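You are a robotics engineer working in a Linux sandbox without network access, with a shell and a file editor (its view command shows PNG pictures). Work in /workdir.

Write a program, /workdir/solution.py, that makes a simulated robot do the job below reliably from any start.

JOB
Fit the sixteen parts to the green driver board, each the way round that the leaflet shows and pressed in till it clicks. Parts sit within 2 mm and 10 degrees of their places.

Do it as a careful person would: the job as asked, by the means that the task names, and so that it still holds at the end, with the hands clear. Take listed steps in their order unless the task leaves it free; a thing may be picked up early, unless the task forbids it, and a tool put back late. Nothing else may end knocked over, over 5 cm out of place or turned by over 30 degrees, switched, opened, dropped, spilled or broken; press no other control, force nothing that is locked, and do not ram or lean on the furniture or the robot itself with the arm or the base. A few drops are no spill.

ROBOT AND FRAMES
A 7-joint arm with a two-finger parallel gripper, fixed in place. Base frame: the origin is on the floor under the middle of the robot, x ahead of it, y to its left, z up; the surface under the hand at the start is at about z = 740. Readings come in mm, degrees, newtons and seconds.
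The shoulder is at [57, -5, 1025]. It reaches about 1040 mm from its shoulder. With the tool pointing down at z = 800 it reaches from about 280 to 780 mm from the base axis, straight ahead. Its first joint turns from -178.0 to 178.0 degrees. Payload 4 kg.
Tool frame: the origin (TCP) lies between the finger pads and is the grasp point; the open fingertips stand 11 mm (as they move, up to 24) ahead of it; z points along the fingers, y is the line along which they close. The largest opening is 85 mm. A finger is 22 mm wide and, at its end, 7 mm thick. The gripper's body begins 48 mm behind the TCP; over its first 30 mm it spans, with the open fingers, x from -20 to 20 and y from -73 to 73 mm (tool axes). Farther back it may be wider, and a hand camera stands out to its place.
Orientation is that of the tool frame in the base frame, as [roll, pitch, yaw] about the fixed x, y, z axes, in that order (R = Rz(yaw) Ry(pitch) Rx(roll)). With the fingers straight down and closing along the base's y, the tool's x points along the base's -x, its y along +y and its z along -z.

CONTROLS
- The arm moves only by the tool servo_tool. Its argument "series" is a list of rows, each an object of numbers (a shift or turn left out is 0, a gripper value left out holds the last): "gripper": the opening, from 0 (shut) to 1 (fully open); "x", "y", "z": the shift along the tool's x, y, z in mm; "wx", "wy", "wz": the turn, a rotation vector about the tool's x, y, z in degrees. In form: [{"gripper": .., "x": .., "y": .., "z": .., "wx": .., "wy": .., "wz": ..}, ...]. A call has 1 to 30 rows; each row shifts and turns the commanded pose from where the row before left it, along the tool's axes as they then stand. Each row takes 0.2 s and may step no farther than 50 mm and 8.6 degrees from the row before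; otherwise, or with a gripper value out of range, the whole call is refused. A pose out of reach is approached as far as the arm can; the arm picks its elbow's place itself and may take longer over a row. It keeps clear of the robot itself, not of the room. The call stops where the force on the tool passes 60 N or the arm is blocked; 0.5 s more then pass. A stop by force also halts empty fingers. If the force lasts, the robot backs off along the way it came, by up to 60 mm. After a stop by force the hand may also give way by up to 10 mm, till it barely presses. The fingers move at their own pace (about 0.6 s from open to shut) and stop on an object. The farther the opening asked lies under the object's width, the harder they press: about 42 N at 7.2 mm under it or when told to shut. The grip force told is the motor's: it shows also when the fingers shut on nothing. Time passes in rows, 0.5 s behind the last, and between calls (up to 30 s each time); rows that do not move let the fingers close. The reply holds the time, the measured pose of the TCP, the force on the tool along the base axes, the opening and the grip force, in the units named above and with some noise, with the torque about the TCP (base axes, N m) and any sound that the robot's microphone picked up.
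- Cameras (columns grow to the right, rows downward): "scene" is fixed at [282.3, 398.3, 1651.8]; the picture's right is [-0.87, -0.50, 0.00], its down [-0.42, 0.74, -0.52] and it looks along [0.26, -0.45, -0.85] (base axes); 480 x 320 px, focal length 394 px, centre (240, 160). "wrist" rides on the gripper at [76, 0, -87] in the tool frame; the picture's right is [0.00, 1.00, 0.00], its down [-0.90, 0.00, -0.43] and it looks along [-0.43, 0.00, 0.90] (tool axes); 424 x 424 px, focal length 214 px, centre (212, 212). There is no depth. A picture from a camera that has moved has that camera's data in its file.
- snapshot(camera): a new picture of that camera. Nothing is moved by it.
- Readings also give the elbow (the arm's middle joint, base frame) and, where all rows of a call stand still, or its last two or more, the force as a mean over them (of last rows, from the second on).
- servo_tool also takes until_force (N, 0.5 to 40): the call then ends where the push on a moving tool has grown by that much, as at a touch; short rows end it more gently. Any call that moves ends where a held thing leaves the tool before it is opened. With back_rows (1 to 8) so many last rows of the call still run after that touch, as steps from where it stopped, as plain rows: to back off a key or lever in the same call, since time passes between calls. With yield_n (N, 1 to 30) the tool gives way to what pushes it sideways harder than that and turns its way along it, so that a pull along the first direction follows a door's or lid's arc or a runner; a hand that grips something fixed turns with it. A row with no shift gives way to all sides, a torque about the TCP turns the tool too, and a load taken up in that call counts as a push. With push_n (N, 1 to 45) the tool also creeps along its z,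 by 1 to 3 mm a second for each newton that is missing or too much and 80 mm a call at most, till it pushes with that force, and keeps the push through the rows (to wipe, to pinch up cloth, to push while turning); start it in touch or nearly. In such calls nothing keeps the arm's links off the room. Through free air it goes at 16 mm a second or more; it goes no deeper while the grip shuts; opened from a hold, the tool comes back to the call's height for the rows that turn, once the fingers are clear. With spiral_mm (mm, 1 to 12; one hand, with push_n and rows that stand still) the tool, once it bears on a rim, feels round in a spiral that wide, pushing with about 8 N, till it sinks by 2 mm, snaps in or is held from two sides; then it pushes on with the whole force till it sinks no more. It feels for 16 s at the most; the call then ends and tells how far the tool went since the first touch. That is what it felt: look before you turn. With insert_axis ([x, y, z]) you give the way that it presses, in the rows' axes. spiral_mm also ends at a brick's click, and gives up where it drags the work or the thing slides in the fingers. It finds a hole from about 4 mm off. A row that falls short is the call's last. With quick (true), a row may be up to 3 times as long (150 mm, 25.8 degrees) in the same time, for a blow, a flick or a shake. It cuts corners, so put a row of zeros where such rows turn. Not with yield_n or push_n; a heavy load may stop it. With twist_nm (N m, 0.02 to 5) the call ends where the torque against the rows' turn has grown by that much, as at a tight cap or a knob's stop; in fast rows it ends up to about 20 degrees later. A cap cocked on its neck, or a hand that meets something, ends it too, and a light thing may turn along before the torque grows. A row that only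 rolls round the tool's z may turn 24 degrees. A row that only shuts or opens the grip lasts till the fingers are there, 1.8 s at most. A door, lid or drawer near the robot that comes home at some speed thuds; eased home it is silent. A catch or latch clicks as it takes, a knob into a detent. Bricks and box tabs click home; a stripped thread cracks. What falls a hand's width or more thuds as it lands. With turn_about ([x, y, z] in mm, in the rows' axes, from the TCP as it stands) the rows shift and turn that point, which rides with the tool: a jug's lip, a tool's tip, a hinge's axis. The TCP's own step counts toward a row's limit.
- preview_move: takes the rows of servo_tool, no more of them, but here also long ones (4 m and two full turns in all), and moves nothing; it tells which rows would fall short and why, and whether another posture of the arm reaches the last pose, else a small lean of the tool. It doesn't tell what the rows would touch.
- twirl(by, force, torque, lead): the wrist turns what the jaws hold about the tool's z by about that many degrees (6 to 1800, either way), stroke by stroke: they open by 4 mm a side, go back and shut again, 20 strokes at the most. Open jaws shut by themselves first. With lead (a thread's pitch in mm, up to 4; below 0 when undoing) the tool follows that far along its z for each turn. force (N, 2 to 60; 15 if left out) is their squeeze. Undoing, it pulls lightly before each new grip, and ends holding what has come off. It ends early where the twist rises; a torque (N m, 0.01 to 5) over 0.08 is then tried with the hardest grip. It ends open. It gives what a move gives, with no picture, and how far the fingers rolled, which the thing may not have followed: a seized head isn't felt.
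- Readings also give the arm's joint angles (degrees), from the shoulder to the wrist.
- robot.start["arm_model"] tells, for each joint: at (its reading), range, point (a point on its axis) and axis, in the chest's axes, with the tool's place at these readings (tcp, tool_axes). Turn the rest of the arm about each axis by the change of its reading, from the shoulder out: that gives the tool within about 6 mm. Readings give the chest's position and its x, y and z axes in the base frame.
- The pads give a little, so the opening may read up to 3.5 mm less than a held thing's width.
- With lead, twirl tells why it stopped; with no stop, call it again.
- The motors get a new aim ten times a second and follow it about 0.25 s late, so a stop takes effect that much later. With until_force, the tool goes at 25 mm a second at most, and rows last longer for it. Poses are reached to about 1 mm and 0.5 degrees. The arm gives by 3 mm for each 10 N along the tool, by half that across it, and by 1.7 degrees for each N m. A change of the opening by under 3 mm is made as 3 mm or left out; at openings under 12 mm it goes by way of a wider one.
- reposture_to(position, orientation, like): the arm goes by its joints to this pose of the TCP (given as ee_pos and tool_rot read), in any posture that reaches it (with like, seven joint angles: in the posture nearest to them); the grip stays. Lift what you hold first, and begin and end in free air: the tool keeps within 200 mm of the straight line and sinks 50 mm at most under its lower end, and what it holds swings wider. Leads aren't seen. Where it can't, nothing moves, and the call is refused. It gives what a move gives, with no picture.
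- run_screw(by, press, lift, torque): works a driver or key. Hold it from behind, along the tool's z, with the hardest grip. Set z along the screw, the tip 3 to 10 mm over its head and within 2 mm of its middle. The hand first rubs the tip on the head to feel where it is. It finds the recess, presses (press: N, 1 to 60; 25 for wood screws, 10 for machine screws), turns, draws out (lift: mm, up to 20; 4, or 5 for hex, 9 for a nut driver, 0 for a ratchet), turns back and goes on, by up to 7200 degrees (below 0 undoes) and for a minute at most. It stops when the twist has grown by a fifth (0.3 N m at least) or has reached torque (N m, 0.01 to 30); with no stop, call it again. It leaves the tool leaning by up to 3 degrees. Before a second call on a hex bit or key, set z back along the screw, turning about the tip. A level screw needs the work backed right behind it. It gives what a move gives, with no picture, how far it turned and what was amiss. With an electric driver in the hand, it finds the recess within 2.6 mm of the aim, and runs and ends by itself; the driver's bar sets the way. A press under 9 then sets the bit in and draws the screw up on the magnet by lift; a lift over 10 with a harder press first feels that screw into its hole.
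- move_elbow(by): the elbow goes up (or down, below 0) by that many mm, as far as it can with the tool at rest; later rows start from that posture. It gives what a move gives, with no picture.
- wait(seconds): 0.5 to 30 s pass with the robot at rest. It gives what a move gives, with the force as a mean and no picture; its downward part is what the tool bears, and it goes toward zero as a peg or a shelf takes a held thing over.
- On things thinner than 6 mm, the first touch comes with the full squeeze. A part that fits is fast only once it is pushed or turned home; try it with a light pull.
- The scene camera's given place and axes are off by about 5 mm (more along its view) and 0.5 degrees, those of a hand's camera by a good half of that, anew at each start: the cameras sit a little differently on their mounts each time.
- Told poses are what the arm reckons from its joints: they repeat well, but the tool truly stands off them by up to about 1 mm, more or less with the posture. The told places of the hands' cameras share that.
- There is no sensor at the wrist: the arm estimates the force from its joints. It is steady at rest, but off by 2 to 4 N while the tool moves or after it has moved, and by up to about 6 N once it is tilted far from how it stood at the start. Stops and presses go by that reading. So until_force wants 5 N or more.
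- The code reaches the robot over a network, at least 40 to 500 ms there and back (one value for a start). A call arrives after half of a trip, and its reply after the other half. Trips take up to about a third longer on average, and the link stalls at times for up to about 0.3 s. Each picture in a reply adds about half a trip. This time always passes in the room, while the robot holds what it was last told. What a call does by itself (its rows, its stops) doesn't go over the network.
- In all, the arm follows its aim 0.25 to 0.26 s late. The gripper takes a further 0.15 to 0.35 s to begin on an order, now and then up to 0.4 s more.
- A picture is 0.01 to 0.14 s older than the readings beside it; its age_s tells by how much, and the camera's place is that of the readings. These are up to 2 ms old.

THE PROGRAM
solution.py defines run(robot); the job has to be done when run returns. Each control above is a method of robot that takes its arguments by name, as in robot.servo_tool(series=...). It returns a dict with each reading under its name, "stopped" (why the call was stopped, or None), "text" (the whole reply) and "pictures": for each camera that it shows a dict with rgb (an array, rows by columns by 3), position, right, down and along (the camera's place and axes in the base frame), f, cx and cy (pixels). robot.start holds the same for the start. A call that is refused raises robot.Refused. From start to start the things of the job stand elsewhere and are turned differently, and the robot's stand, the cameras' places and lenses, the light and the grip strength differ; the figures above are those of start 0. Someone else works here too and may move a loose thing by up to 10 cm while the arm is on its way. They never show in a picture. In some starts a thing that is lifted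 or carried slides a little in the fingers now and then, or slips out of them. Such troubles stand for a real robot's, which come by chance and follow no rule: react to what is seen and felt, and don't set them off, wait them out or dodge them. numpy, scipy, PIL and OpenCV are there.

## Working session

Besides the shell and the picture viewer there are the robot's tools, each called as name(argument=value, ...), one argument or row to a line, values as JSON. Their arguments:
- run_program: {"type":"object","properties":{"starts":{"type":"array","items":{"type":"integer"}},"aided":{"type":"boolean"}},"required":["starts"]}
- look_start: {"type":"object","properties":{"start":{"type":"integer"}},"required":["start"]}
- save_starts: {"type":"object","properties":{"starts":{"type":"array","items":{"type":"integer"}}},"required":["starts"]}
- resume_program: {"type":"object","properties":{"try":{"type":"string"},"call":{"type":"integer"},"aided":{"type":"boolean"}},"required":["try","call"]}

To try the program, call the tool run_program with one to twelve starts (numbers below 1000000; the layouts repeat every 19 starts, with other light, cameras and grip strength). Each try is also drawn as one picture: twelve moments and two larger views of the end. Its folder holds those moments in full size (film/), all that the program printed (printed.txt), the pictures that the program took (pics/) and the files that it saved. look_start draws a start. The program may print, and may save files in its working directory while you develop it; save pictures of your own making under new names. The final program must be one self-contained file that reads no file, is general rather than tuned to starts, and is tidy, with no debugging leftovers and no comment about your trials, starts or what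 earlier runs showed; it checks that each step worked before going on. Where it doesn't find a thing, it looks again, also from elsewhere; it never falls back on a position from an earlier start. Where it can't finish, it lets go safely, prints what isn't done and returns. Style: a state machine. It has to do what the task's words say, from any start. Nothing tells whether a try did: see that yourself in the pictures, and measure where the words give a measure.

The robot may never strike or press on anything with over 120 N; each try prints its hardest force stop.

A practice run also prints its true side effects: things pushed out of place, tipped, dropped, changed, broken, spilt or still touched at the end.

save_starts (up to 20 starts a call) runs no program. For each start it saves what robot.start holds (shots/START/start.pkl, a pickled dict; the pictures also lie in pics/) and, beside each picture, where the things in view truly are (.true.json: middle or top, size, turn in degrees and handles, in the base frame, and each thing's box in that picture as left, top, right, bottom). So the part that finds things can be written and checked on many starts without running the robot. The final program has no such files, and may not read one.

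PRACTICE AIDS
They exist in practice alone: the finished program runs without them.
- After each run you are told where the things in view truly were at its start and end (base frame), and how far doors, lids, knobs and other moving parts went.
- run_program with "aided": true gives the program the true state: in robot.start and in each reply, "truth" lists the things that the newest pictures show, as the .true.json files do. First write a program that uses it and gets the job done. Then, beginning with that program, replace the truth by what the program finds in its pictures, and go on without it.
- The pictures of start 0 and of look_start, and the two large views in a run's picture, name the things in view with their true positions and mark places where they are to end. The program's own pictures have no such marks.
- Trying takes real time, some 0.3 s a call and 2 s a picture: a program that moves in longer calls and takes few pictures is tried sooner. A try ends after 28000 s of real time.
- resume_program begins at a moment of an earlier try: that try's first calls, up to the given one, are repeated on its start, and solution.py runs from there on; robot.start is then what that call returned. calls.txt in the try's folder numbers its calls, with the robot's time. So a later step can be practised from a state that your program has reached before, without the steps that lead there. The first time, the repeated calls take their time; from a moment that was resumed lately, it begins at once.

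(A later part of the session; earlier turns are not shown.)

View /workdir/pics/m1.png

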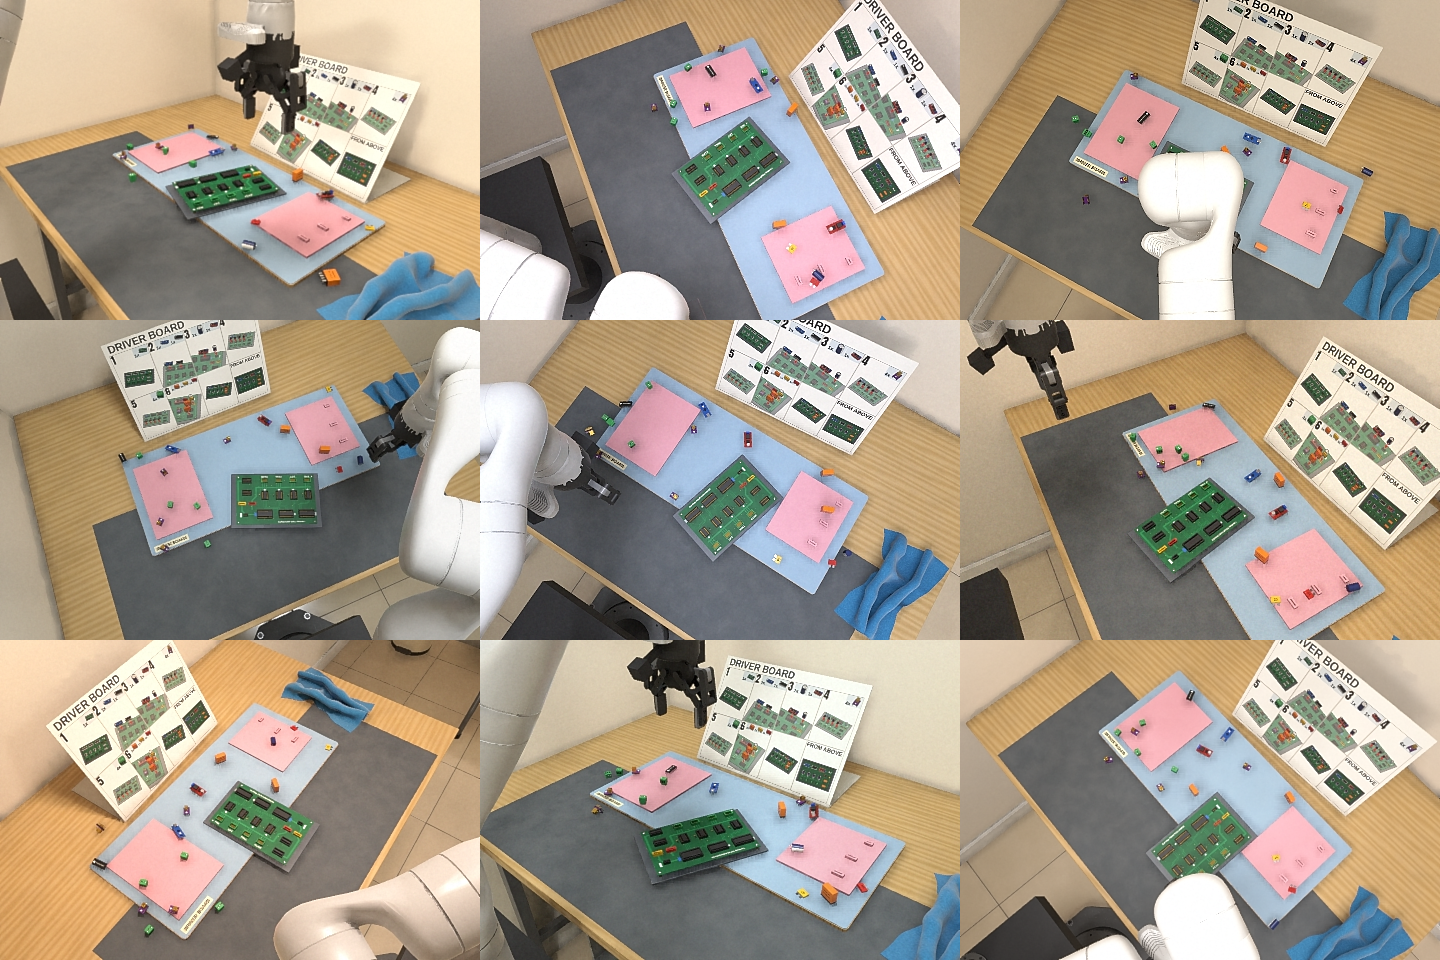

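```bash
mkdir -p /workdir/dev && cd /workdir && cat > dev/base.py <<'E'
import numpy as np, math, pickle
from scipy.spatial.transform import Rotation as Rot
def rpy(r): return Rot.from_euler('xyz', r, degrees=True).as_matrix()
def rv(v): return Rot.from_rotvec(v, degrees=True).as_matrix()
def down(yaw, pitch=0.0):
    return rv([0,0,yaw]) @ np.diag([-1.,1,-1]) @ rv([0,pitch,0])
CAM=np.array([76.,0,-87])
class Arm:
    def __init__(s, robot):
        s.r=robot; s.last=robot.start; s.log=[]
    @property
    def p(s): return np.array(s.last['ee_pos'],float)
    @property
    def R(s): return rpy(s.last['tool_rot'])
    def rows(s,p,R,step=45,ang=8,g=None):
        p0,R0=s.p,s.R
        w=Rot.from_matrix(R0.T@R).as_rotvec(degrees=True)
        n=max(1,int(math.ceil(max(np.linalg.norm(p-p0)/step,np.linalg.norm(w)/ang))))
        out=[];Rk=R0
        for k in range(n):
            d=Rk.T@((p-p0)/n)
            row=dict(x=d[0],y=d[1],z=d[2],wx=w[0]/n,wy=w[1]/n,wz=w[2]/n)
            if g is not None: row['gripper']=g
            out.append({a:float(b) for a,b in row.items()}); Rk=Rk@rv(w/n)
        return out
    def go(s,p,R=None,step=45,g=None,**kw):
        p=np.array(p,float); R=s.R if R is None else R
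        rows=s.rows(p,R,step,g=g)
        while rows:
            s.last=s.r.servo_tool(series=rows[:30],**kw); rows=rows[30:]
            if s.last['stopped']: print('STOP',s.last['stopped']); break
        return s.last
    def snap(s,tag='',cam='wrist'):
        o=s.r.snapshot(camera=cam)
        pic=o['pictures'][cam]
        s.log.append(dict(tag=tag,pic=pic,ee=s.last['ee_pos'],rot=s.last['tool_rot'],truth=o.get('truth'),gap=s.last['finger_gap']))
        return o
    def save(s):
        pickle.dump(s.log,open('log.pkl','wb'))
E
cat > dev/e1.py <<'E'
def run(robot):
    a=Arm(robot)
    o=a.go([500,0,1000],down(0))
    print(o['text']); print(o.keys()); print({k:list(v.keys()) for k,v in o.get('pictures',{}).items()})
    o=a.snap('a'); print(o['text']); print(o.keys()); print(o.get('truth'))
    # leaflet
    for y in (-150,0,150):
        o=a.go([700,y,1000],down(0,-35)); print(o['text'])
        a.snap('leaf')
    a.go([500,0,1000],down(0))
    for x,y in ((514,-128),):
        R=down(0,25.5)
        o=a.go(np.array([x,y,960])-R@CAM,R); print(o['text'])
        a.snap('board')
    a.save()
E
cat dev/base.py dev/e1.py > solution.py
```

```text
(no output)
```

run_program(
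  starts=[0],
  aided=true,
)

```text
start 0: the program ran to its end; ended at 17 s after 11 calls; force stops 0; side effects: none; picture: runs/003_start0/film.png
truly, at the start (base frame, mm): driver board middle [514.0, -128.0, 761.0], turned 59.0 degrees; controller module middle [762.0, -160.0, 756.0], turned -137.0 degrees; pulse timer chip middle [693.0, 250.0, 760.0], turned -136.0 degrees; power module middle [694.0, -102.0, 759.0], turned -63.0 degrees; capacitor middle [550.0, -338.0, 757.0], turned 56.0 degrees; motor driver middle [742.0, 79.0, 759.0], turned 28.0 degrees; terminal plug middle [532.0, 130.0, 757.0], turned 172.0 degrees; motor driver middle [623.0, 54.0, 759.0], turned 152.0 degrees; terminal plug middle [610.0, 298.0, 759.0], turned 2.0 degrees; motor driver middle [590.0, 224.0, 765.0], turned -25.0 degrees; terminal plug middle [610.0, 331.0, 750.0], turned -118.0 degrees; motor driver middle [474.0, 161.0, 750.0], turned 163.0 degrees; terminal plug middle [534.0, 215.0, 759.0], turned 146.0 degrees; relay middle [798.0, -55.0, 765.0], turned -114.0 degrees; red fuse middle [672.0, -397.0, 747.0], turned 96.0 degrees; relay middle [794.0, -369.0, 765.0], turned 150.0 degrees
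truly, at the end (base frame, mm): driver board middle [514.0, -128.0, 761.0], turned 59.0 degrees; controller module middle [762.0, -160.0, 756.0], turned -137.0 degrees; pulse timer chip middle [693.0, 250.0, 760.0], turned -136.0 degrees; power module middle [694.0, -102.0, 759.0], turned -63.0 degrees; capacitor middle [550.0, -338.0, 757.0], turned 56.0 degrees; motor driver middle [742.0, 79.0, 759.0], turned 28.0 degrees; terminal plug middle [532.0, 130.0, 757.0], turned 172.0 degrees; motor driver middle [623.0, 54.0, 759.0], turned 152.0 degrees; terminal plug middle [610.0, 298.0, 759.0], turned 2.0 degrees; motor driver middle [590.0, 224.0, 765.0], turned -25.0 degrees; terminal plug middle [610.0, 331.0, 750.0], turned -118.0 degrees; motor driver middle [474.0, 161.0, 750.0], turned 163.0 degrees; terminal plug middle [534.0, 215.0, 759.0], turned 146.0 degrees; relay middle [798.0, -55.0, 765.0], turned -114.0 degrees; driver project board middle [660.0, -39.0, 751.0], turned -91.0 degrees; leaflet middle [944.0, -44.0, 873.0], turned -87.0 degrees
 'foot_top_z': [755.0, 776.0]}, {'name': 'terminal plug', 'centre': [610.0, 331.0, 750.0], 'size': [16.0, 13.0, 20.0], 'yaw': -118.0, 'tilt': 0, 'foot_top_z': [740.0, 760.0]}, {'name': 'motor driver', 'centre': [474.0, 161.0, 750.0], 'size': [16.0, 21.0, 21.0], 'yaw': 163.0, 'tilt': 0, 'foot_top_z': [740.0, 761.0]}, {'name': 'terminal plug', 'centre': [534.0, 215.0, 759.0], 'size': [16.0, 13.0, 20.0], 'yaw': 146.0, 'tilt': 0, 'foot_top_z': [749.0, 769.0]}, {'name': 'relay', 'centre': [798.0, -55.0, 765.0], 'size': [29.0, 13.0, 32.0], 'yaw': -114.0, 'tilt': 0, 'foot_top_z': [749.0, 781.0]}, {'name': 'red fuse', 'centre': [672.0, -397.0, 747.0], 'size': [19.0, 5.0, 19.0], 'yaw': 96.0, 'tilt': 87, 'foot_top_z': [739.0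, 755.0]}, {'name': 'relay', 'centre': [794.0, -369.0, 765.0], 'size': [29.0, 13.0, 32.0], 'yaw': 150.0, 'tilt': 0, 'foot_top_z': [749.0, 781.0]}]
t: 5.9
ee_pos: [699.8, -150.9, 999.4]
tool_rot: [-179.7, 34.7, -179.8]
force: [-1.0, 0.8, -1.1]
moment: [0.48, -0.2, -0.05]
finger_gap: 85.0
grasp_force: 0.1
joint angles: [-14.9, 29.1, 4.9, 87.1, -23.9, 32.7, -144.8]
elbow: [257.2, -58.0, 1392.0]
joints allow a turn about the tool's z of: [50.0, -360.0]
chest position: [0.2, -0.1, 1024.9]
chest axes: [[1.0, -0.0001, 0.0], [0.0001, 1.0, 0.0], [0.0, 0.0, 1.0]]
t: 8.3
ee_pos: [700.5, 0.7, 1001.1]
tool_rot: [179.8, 35.1, 179.7]
force: [-0.9, -0.9, 0.8]
moment: [0.22, 0.16, 0.46]
finger_gap: 85.0
grasp_force: 0.0
joint angles: [13.9, 26.6, 20.7, 92.6, -21.9, 28.3, -162.2]
elbow: [246.0, 40.3, 1399.8]
joints allow a turn about the tool's z of: [40.0, -360.0]
chest position: [0.2, -0.1, 1024.9]
chest axes: [[1.0, 0.0, 0.0], [0.0, 1.0, 0.0], [0.0, 0.0, 1.0]]
t: 11.0
ee_pos: [699.8, 150.7, 1000.1]
tool_rot: [179.8, 35.1, 179.9]
force: [-1.8, -2.0, 1.2]
moment: [0.34, 0.08, 0.44]
finger_gap: 85.0
grasp_force: 0.0
joint angles: [48.3, 35.2, 50.2, 88.7, -35.2, 34.8, -168.8]
elbow: [230.1, 178.9, 1365.9]
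joints allow a turn about the tool's z of: [20.0, -360.0]
chest position: [0.2, 0.0, 1024.9]
chest axes: [[1.0, 0.0001, 0.0], [-0.0001, 1.0, 0.0], [0.0, 0.0, 1.0]]
t: 16.5
ee_pos: [545.2, -126.5, 848.9]
tool_rot: [179.9, -25.8, -179.7]
force: [-0.3, -1.1, -0.4]
moment: [0.22, 0.23, -0.29]
finger_gap: 85.0
grasp_force: 0.1
joint angles: [7.1, 61.3, 46.6, 60.6, -27.6, 94.8, -146.9]
elbow: [429.0, 38.0, 1223.0]
joints allow a turn about the tool's z of: [40.0, -360.0]
chest position: [0.2, -0.1, 1024.9]
chest axes: [[1.0, 0.0, 0.0], [0.0, 1.0, 0.0], [0.0, 0.0, 1.0]]
```

```bash
cd /workdir; ls -R runs/003_start0; head -c 2500 runs/003_start0/printed.txt; cat runs/003_start0/calls.txt | cut -c1-200
```

```text
runs/003_start0:
calls.txt
film
film.png
log.pkl
pics
printed.txt
solution.py

runs/003_start0/film:
00_0s.png
01_0s.png
02_6s.png
03_6s.png
04_6s.png
05_11s.png
06_11s.png
07_16s.png
08_16s.png
09_16s.png
10_17s.png
11_17s.png

runs/003_start0/pics:
000_scene.json
000_scene.png
000_wrist.json
000_wrist.png
002_wrist.json
002_wrist.png
005_wrist.json
005_wrist.png
007_wrist.json
007_wrist.png
010_wrist.json
010_wrist.png
014_wrist.json
014_wrist.png
t: 2.9
ee_pos: [499.8, -1.2, 999.8]
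tool_rot: [180.0, 0.0, 180.0]
force: [0.7, 0.0, 0.8]
moment: [-0.04, 0.36, -0.02]
finger_gap: 85.0
grasp_force: 0.2
joint angles: [8.8, 20.2, 12.8, 90.7, -4.7, 69.6, -175.1]
elbow: [205.9, 17.0, 1419.1]
joints allow a turn about the tool's z of: [0.0, -360.0]
chest position: [0.2, -0.1, 1024.9]
chest axes: [[1.0, 0.0, 0.0], [0.0, 1.0, 0.0], [0.0, 0.0, 1.0]]
dict_keys(['stopped', 'text', 't', 'ee_pos', 'tool_rot', 'force', 'moment', 'finger_gap', 'grasp_force', 'joint angles', 'elbow', "joints allow a turn about the tool's z of", 'chest position', 'chest axes', 'truth', 'pictures'])
{}
taken
dict_keys(['stopped', 'text', 'taken', 'truth', 'pictures'])
[{'name': 'driver board', 'centre': [514.0, -128.0, 761.0], 'size': [250.0, 160.0, 24.0], 'yaw': 59.0, 'tilt': 0, 'foot_top_z': [749.0, 773.0]}, {'name': 'controller module', 'centre': [762.0, -160.0, 756.0], 'size': [46.0, 19.0, 14.0], 'yaw': -137.0, 'tilt': 0, 'foot_top_z': [749.0, 763.0]}, {'name': 'pulse timer chip', 'centre': [693.0, 250.0, 760.0], 'size': [36.0, 17.0, 10.0], 'yaw': -136.0, 'tilt': 0, 'foot_top_z': [755.0, 765.0]}, {'name': 'power module', 'centre': [694.0, -102.0, 759.0], 'size': [43.0, 21.0, 20.0], 'yaw': -63.0, 'tilt': 0, 'foot_top_z': [749.0, 769.0]}, {'name': 'capacitor', 'centre': [550.0, -338.0, 757.0], 'size': [16.0, 16.0, 30.0], 'yaw': 56.0, 'tilt': 90, 'foot_top_z': [747.0, 767.0]}, {'name': 'motor driver', 'centre': [742.0, 79.0, 759.0], 'size': [16.0, 21.0, 21.0], 'yaw': 28.0, 'tilt': 0, 'foot_top_z': [749.0, 770.0]}, {'name': 'terminal plug', 'centre': [532.0, 130.0, 757.0], 'size': [16.0, 13.0, 20.0], 'yaw': 172.0, 'tilt': 90, 'foot_top_z': [749.0, 765.0]}, {'name': 'motor driver', 'centre': [623.0, 54.0, 759.0], 'size': [16.0, 21.0, 21.0], 'yaw': 152.0, 'tilt': 0, 'foot_top_z': [749.0, 770.0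]}, {'name': 'terminal plug', 'centre': [610.0, 298.0, 759.0], 'size': [16.0, 13.0, 20.0], 'yaw': 2.0, 'tilt': 0, 'foot_top_z': [749.0, 769.0]}, {'name': 'motor driver', 'centre': [590.0, 224.0, 765.0], 'size': [16.0, 21.0, 21.0], 'yaw': -25.0, 'tilt': 0, 'foot_top_z': [755.0, 776.0]}, {'name': 'terminal plug', 'centre': [610.0, 331.0, 750.0], 'size': [16.0, 13.0, 20.0], 'yaw': -118.0, 'tilt': 0, 'foot_top_z': [740.0, 760.0]}, {'name': 'motor driver', 'centre': [474.0, 161.0, 750.0], 'size': [16.0, 21.0, 21.0], 'yaw': 163.0, 'tilt': 0, 'foot_top_z': [740.0, 761.0]}, {'name': 'terminal plug', 'centre': [534.0, 215.0, 759.0], 'size': [16.0, 13.0, 20.0], 1 2.9 s servo_tool
2 3.4 s snapshot
3 5.9 s servo_tool
4 6.3 s snapshot
5 8.3 s servo_tool
6 8.7 s snapshot
7 11.0 s servo_tool
8 11.4 s snapshot
9 13.8 s servo_tool
10 16.5 s servo_tool
11 16.9 s snapshot
```

View /workdir/runs/003_start0/film.png

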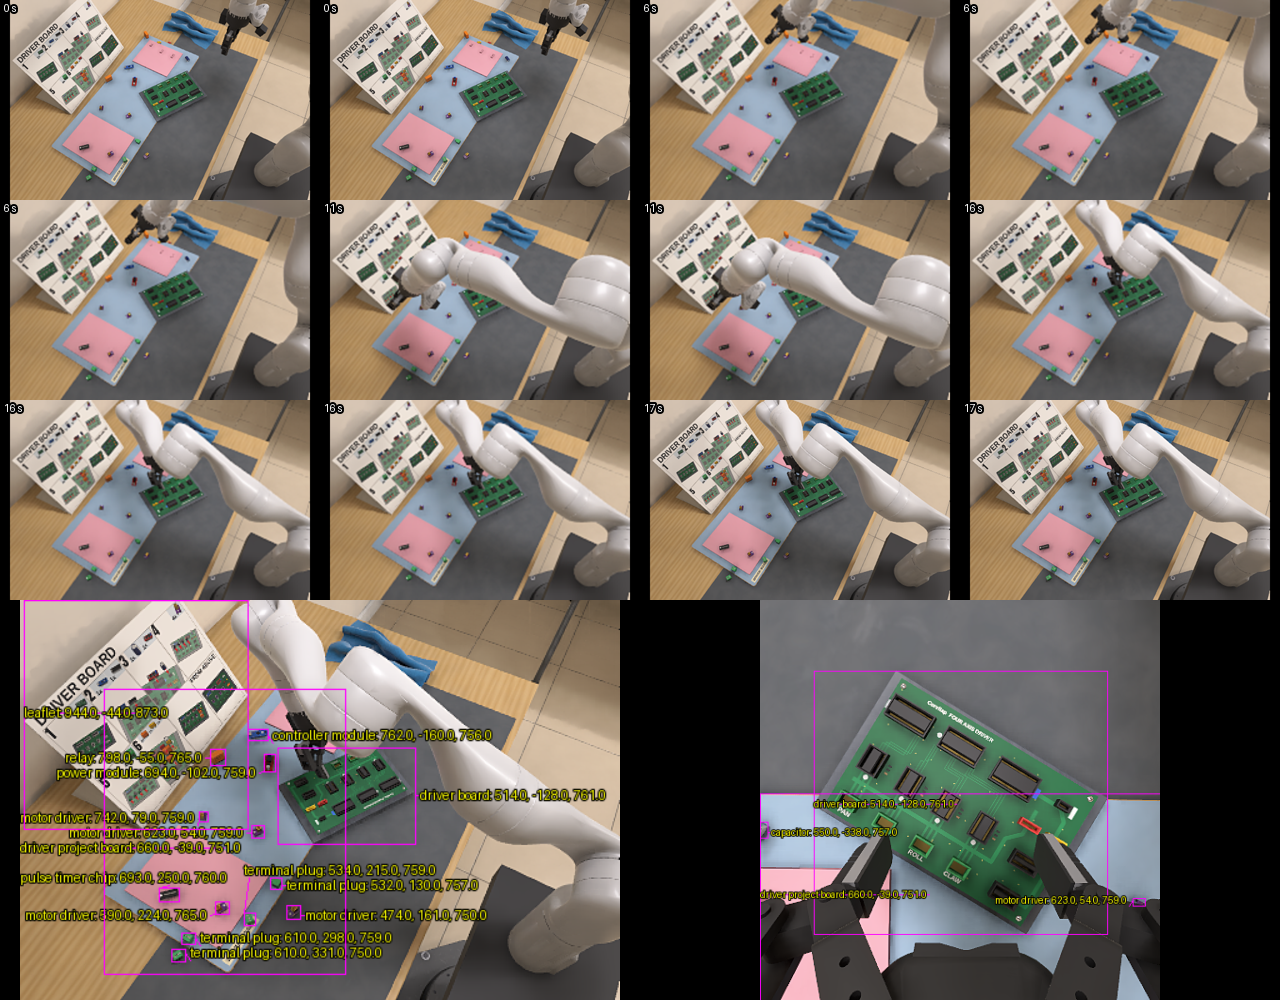

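```bash
cd /workdir; python3 -c "
from PIL import Image
W=Image.new('RGB',(1696,848))
for i,n in enumerate(['007','005']):
    W.paste(Image.open(f'runs/003_start0/pics/{n}_wrist.png').rotate(180).resize((848,848),Image.LANCZOS),(i*848,0))
W.save('pics/a.png')
"
```

```text
(no output)
```

View /workdir/pics/a.png

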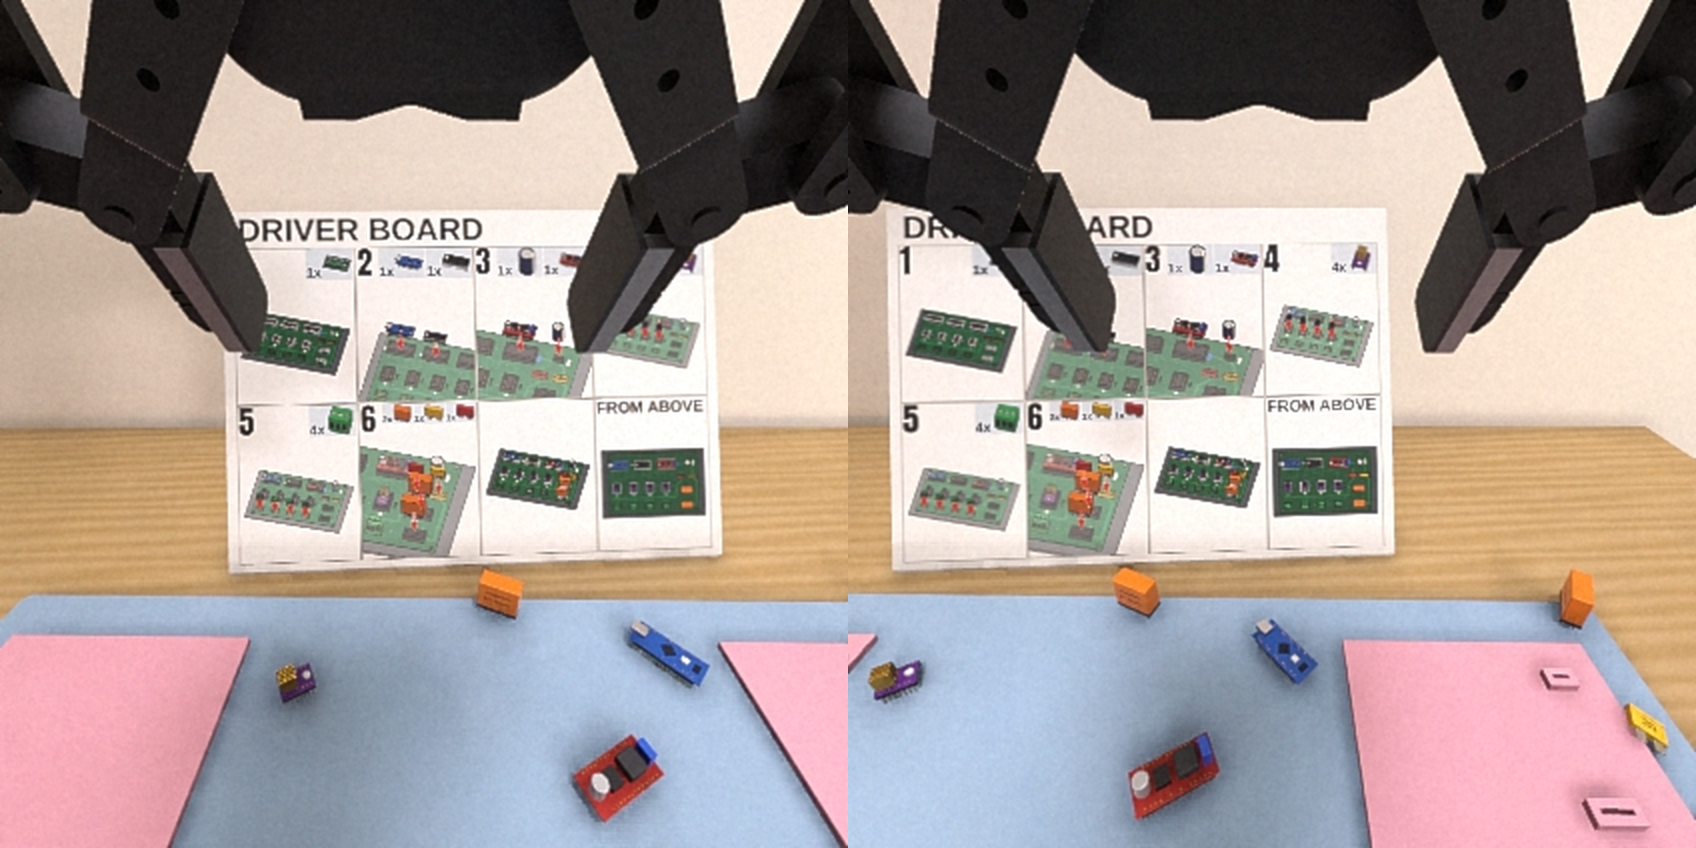

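```bash
cd /workdir; cat > dev/t1.py <<'E'
import pickle,numpy as np
L=pickle.load(open('runs/003_start0/log.pkl','rb'))
def ray(p,u,v):
    d=p['along']+p['right']*(u-p['cx'])/p['f']+p['down']*(v-p['cy'])/p['f']; return d/np.linalg.norm(d)
def tri(obs):
    A=np.zeros((3,3));b=np.zeros(3)
    for p,u,v in obs:
        d=ray(p,u,v);M=np.eye(3)-np.outer(d,d);A+=M;b+=M@p['position']
    return np.linalg.solve(A,b)
p7,p5=L[2]['pic'],L[1]['pic']
f=lambda x,y:(424-x/2,424-y/2)
for a,b in (((229,573),(893-848,571)),((721,553),(1394-848,553)),((596,400),(1266-848,398)),((357,247),(1024-848,245))):
    print(tri([(p7,*f(*a)),(p5,*f(*b))]))
print(p7)
E
python3 dev/t1.py | head -5; tail -8 <(python3 dev/t1.py) | cut -c1-400
```

```text
[837.3603884  163.88372769 747.26464312]
[ 857.42974727 -255.82184209  746.11350923]
[ 916.96911512 -144.95514385  866.21376484]
[974.82275143  57.3346574  981.24335753]
{'position': array([ 588.4,    1.6, 1028.3]), 'right': array([0.0018, 1.    , 0.0046]), 'down': array([ 0.4915, -0.0049,  0.8709]), 'along': array([ 8.709e-01,  7.000e-04, -4.915e-01]), 'f': 214.4, 'cx': 212.0, 'cy': 212.0, 'age_s': 0.03, 'rgb': array([[[117,  73,  85],

       [[ 22,  15,  17],
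        [ 23,  21,  20],
        [ 24,  20,  20],
        ...,
        [ 51,  49,  45],
        [ 50,  47,  44],
        [ 17,  17,  13]]], shape=(424, 424, 3), dtype=uint8)}
```

```bash
cd /workdir; cat > dev/e2.py <<'E'
def run(robot):
    a=Arm(robot)
    a.go([550,0,1000],down(0))
    for k in range(3):
        o=robot.servo_tool(series=[{}]); print('zero',o['ee_pos'],o['tool_rot']); a.last=o
    for k in range(4):
        o=a.go([550,0,1000],down(0)); print('corr',o['ee_pos'],o['tool_rot'])
    for k in range(6):
        o=robot.servo_tool(series=[{'x':0.3}]); print('x.3',o['ee_pos'],o['tool_rot']); a.last=o
    for k in range(3):
        o=robot.wait(seconds=1); print('wait',o['ee_pos'],o['tool_rot'],o['force']); a.last=o
    a.go([550,0,1000],down(90)); a.go([550,0,1000],down(179))
    print(a.last['text'])
    O=np.array([837.4,163.9,747]); U=np.array([20.,-419.7,0]);U/=np.linalg.norm(U)
    V=np.array([916.97,-144.96,866.2])-O; V-=U*(V@U); V/=np.linalg.norm(V); N=np.cross(V,U)
    print(U,V,N)
    t=math.radians(15)
    z=N*math.cos(t)-V*math.sin(t); x=N*math.sin(t)+V*math.cos(t); R=np.c_[x,np.cross(z,x),z]
    a.go([650,0,980],R)
    for v,cols in ((195,(0,1,2,3)),(72,(3,2,1,0))):
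        for c in cols:
            for du,dv in ((-12,0),(12,10),(0,45)):
                P=O+U*(8+101*(c+.5)+du)+V*(v+dv+22)
                C=P-N*96
                o=a.go(C-R@CAM,R); print(c,v,np.round(C-R@CAM-o['ee_pos'],1),o['stopped'],o['force'])
                a.snap(f'leaf{c}_{v}')
    a.go(a.p-N*100)
    a.save()
E
cat dev/base.py dev/e2.py > solution.py
```

```text
(no output)
```

run_program(
  starts=[0],
)

```text
start 0: the program ran to its end; ended at 93 s after 69 calls; force stops 0; side effects: none; picture: runs/004_start0/film.png
truly, at the start (base frame, mm): driver board middle [514.0, -128.0, 761.0], turned 59.0 degrees; controller module middle [762.0, -160.0, 756.0], turned -137.0 degrees; pulse timer chip middle [693.0, 250.0, 760.0], turned -136.0 degrees; power module middle [694.0, -102.0, 759.0], turned -63.0 degrees; capacitor middle [550.0, -338.0, 757.0], turned 56.0 degrees; motor driver middle [742.0, 79.0, 759.0], turned 28.0 degrees; terminal plug middle [532.0, 130.0, 757.0], turned 172.0 degrees; motor driver middle [623.0, 54.0, 759.0], turned 152.0 degrees; terminal plug middle [610.0, 298.0, 759.0], turned 2.0 degrees; motor driver middle [590.0, 224.0, 765.0], turned -25.0 degrees; terminal plug middle [610.0, 331.0, 750.0], turned -118.0 degrees; motor driver middle [474.0, 161.0, 750.0], turned 163.0 degrees; terminal plug middle [534.0, 215.0, 759.0], turned 146.0 degrees; relay middle [798.0, -55.0, 765.0], turned -114.0 degrees; red fuse middle [672.0, -397.0, 747.0], turned 96.0 degrees; relay middle [794.0, -369.0, 765.0], turned 150.0 degrees
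truly, at the end (base frame, mm): driver board middle [514.0, -128.0, 761.0], turned 59.0 degrees; controller module middle [762.0, -160.0, 756.0], turned -137.0 degrees; pulse timer chip middle [693.0, 250.0, 760.0], turned -136.0 degrees; motor driver middle [742.0, 79.0, 759.0], turned 28.0 degrees; terminal plug middle [532.0, 130.0, 757.0], turned 172.0 degrees; motor driver middle [623.0, 54.0, 759.0], turned 152.0 degrees; terminal plug middle [610.0, 298.0, 759.0], turned 2.0 degrees; motor driver middle [590.0, 224.0, 765.0], turned -25.0 degrees; terminal plug middle [610.0, 331.0, 750.0], turned -118.0 degrees; motor driver middle [474.0, 161.0, 750.0], turned 163.0 degrees; terminal plug middle [534.0, 215.0, 759.0], turned 146.0 degrees; relay middle [779.0, -46.0, 755.0], turned -114.0 degrees; relay middle [794.0, -369.0, 765.0], turned 150.0 degrees; driver project board middle [660.0, -39.0, 751.0], turned -91.0 degrees; leaflet middle [944.0, -44.0, 873.0], turned -87.0 degrees
zero [550.9, 0.1, 1000.0] [180.0, 0.0, 180.0]
zero [550.8, 0.0, 1000.0] [180.0, 0.0, 180.0]
zero [550.8, 0.0, 1000.0] [180.0, 0.0, 180.0]
corr [549.6, 0.2, 1000.1] [180.0, 0.0, 180.0]
corr [549.7, 0.1, 999.9] [180.0, 0.0, 180.0]
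corr [551.0, -0.3, 999.7] [180.0, 0.0, 180.0]
corr [549.5, 0.5, 1000.2] [180.0, 0.0, 180.0]
x.3 [549.5, 0.4, 1000.0] [180.0, 0.0, 180.0]
x.3 [549.5, 0.4, 1000.0] [180.0, 0.0, 180.0]
x.3 [548.6, -0.1, 999.8] [180.0, 0.0, 180.0]
x.3 [548.6, -0.1, 999.7] [180.0, 0.0, 180.0]
x.3 [548.2, 0.8, 1000.1] [180.0, 0.0, 180.0]
x.3 [547.2, 0.2, 1000.0] [180.0, 0.0, 180.0]
wait [547.2, 0.2, 999.9] [180.0, 0.0, 180.0] [1.9, -0.5, -1.1]
wait [547.2, 0.2, 999.9] [180.0, 0.0, 180.0] [1.9, -0.5, -1.1]
wait [547.2, 0.2, 999.9] [180.0, 0.0, 180.0] [1.9, -0.5, -1.1]
t: 31.2
ee_pos: [550.6, -0.2, 999.6]
tool_rot: [179.8, -0.1, -1.2]
force: [-0.6, -0.3, 0.1]
moment: [0.31, 0.12, 0.18]
finger_gap: 85.0
grasp_force: 0.1
joint angles: [-17.4, 29.7, -28.6, 79.4, 14.5, 74.4, -13.1]
elbow: [253.9, -66.9, 1392.0]
joints allow a turn about the tool's z of: [180.0, -220.0]
chest position: [0.2, -0.1, 1024.9]
chest axes: [[1.0, 0.0, 0.0], [0.0, 1.0, 0.0], [0.0, 0.0, 1.0]]
[ 0.04759907 -0.99886652  0.        ] [0.47694792 0.02272804 0.87863765] [ 0.87764173  0.04182234 -0.47748914]
0 195 [-0.   0.3  1. ] None [-1.5, -0.3, -0.2]
0 195 [-0.5 -1.2 -0.4] None [-1.9, -3.2, -0.7]
0 195 [0.3 0.4 0.7] None [0.1, -0.6, 0.3]
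1 195 [ 0.5 -0.6 -0.5] None [-2.2, -1.0, -1.4]
1 195 [-0.5 -2.8  0.2] None [-1.2, 0.3, 0.8]
1 195 [-0.2  4.7 -0.7] None [-2.4, -0.1, -1.9]
2 195 [ 0.2 -1.3  0.6] None [-1.5, -1.3, 0.6]
2 195 [ 0.1  0.4 -1.2] None [-2.5, -1.4, -0.7]
2 195 [-0.5  0.8  2. ] None [-0.5, -1.0, 0.6]
3 195 [ 0.3  0.2 -0.2] None [-0.2, -2.3, 0.5]
3 195 [ 0.4  0.5 -0.4] None [-1.5, 1.1, -0.9]
3 195 [ 0.2 -0.7  0.5] None [-1.9, -1.3, -0.4]
3 72 [-0.9  0.5 -1.6] None [-1.6, -1.5, 1.3]
3 72 [0.8 0.2 1.4] None [-1.6, 0.8, 0.9]
3 72 [ 0.3 -0.2  0.2] None [-2.1, -0.7, -0.3]
2 72 [-0.6 -0.4 -0.6] None [-1.3, 0.1, -0.1]
2 72 [ 0.7 -0.3  0.2] None [-2.2, 0.2, -1.0]
2 72 [-0.4  1.2  0.7] None [-2.7, -1.3, -0.7]
1 72 [-0.2  1.5 -2. ] None [-1.6, -0.6, 2.0]
1 72 [-0.5 -2.1  1. ] None [-2.1, -2.1, -0.4]
1 72 [ 0.8 -0.1  0.8] None [-2.2, -0.8, -0.8]
0 72 [-2.3  1.  -3.6] None [-2.4, -3.7, 3.2]
0 72 [ 1.5 -1.   3.6] None [-0.5, -1.3, 0.5]
0 72 [ 0.5  0.4 -0. ] None [-1.5, 0.8, -1.9]
```

```bash
cd /workdir; cat > dev/t2.py <<'E'
import pickle,numpy as np,cv2
L=pickle.load(open('runs/004_start0/log.pkl','rb'))
O=np.array([837.4,163.9,747]);U=np.array([0.04759907,-0.99886652,0]);V=np.array([0.47694792,0.02272804,0.87863765])
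def rect(p,u0,u1,v0,v1,s):
    uu,vv=np.meshgrid(np.arange(u0,u1,1/s),np.arange(v1,v0,-1/s))
    P=O+uu[...,None]*U+vv[...,None]*V-p['position']
    z=P@p['along'];x=P@p['right']/z*p['f']+p['cx']-.5;y=P@p['down']/z*p['f']+p['cy']-.5
    return cv2.remap(p['rgb'],x.astype('f4'),y.astype('f4'),cv2.INTER_LANCZOS4)
ims={}
for i,l in enumerate(L):
    c,v=map(int,l['tag'][4:].split('_'))
    u=8+101*(c+.5)
    ims.setdefault((c,v),[]).append(rect(l['pic'],u-55,u+55,v-60,v+70,7))
for name,keys in (('a',[(1,195),(2,195)]),('b',[(3,195),(0,72)]),('c',[(1,72),(2,72)]),('d',[(3,72),(0,195)])):
    cv2.imwrite(f'pics/{name}.png',np.hstack([ims[k][1] for k in keys])[...,::-1])
E
python3 dev/t2.py
```

```text
(no output)
```

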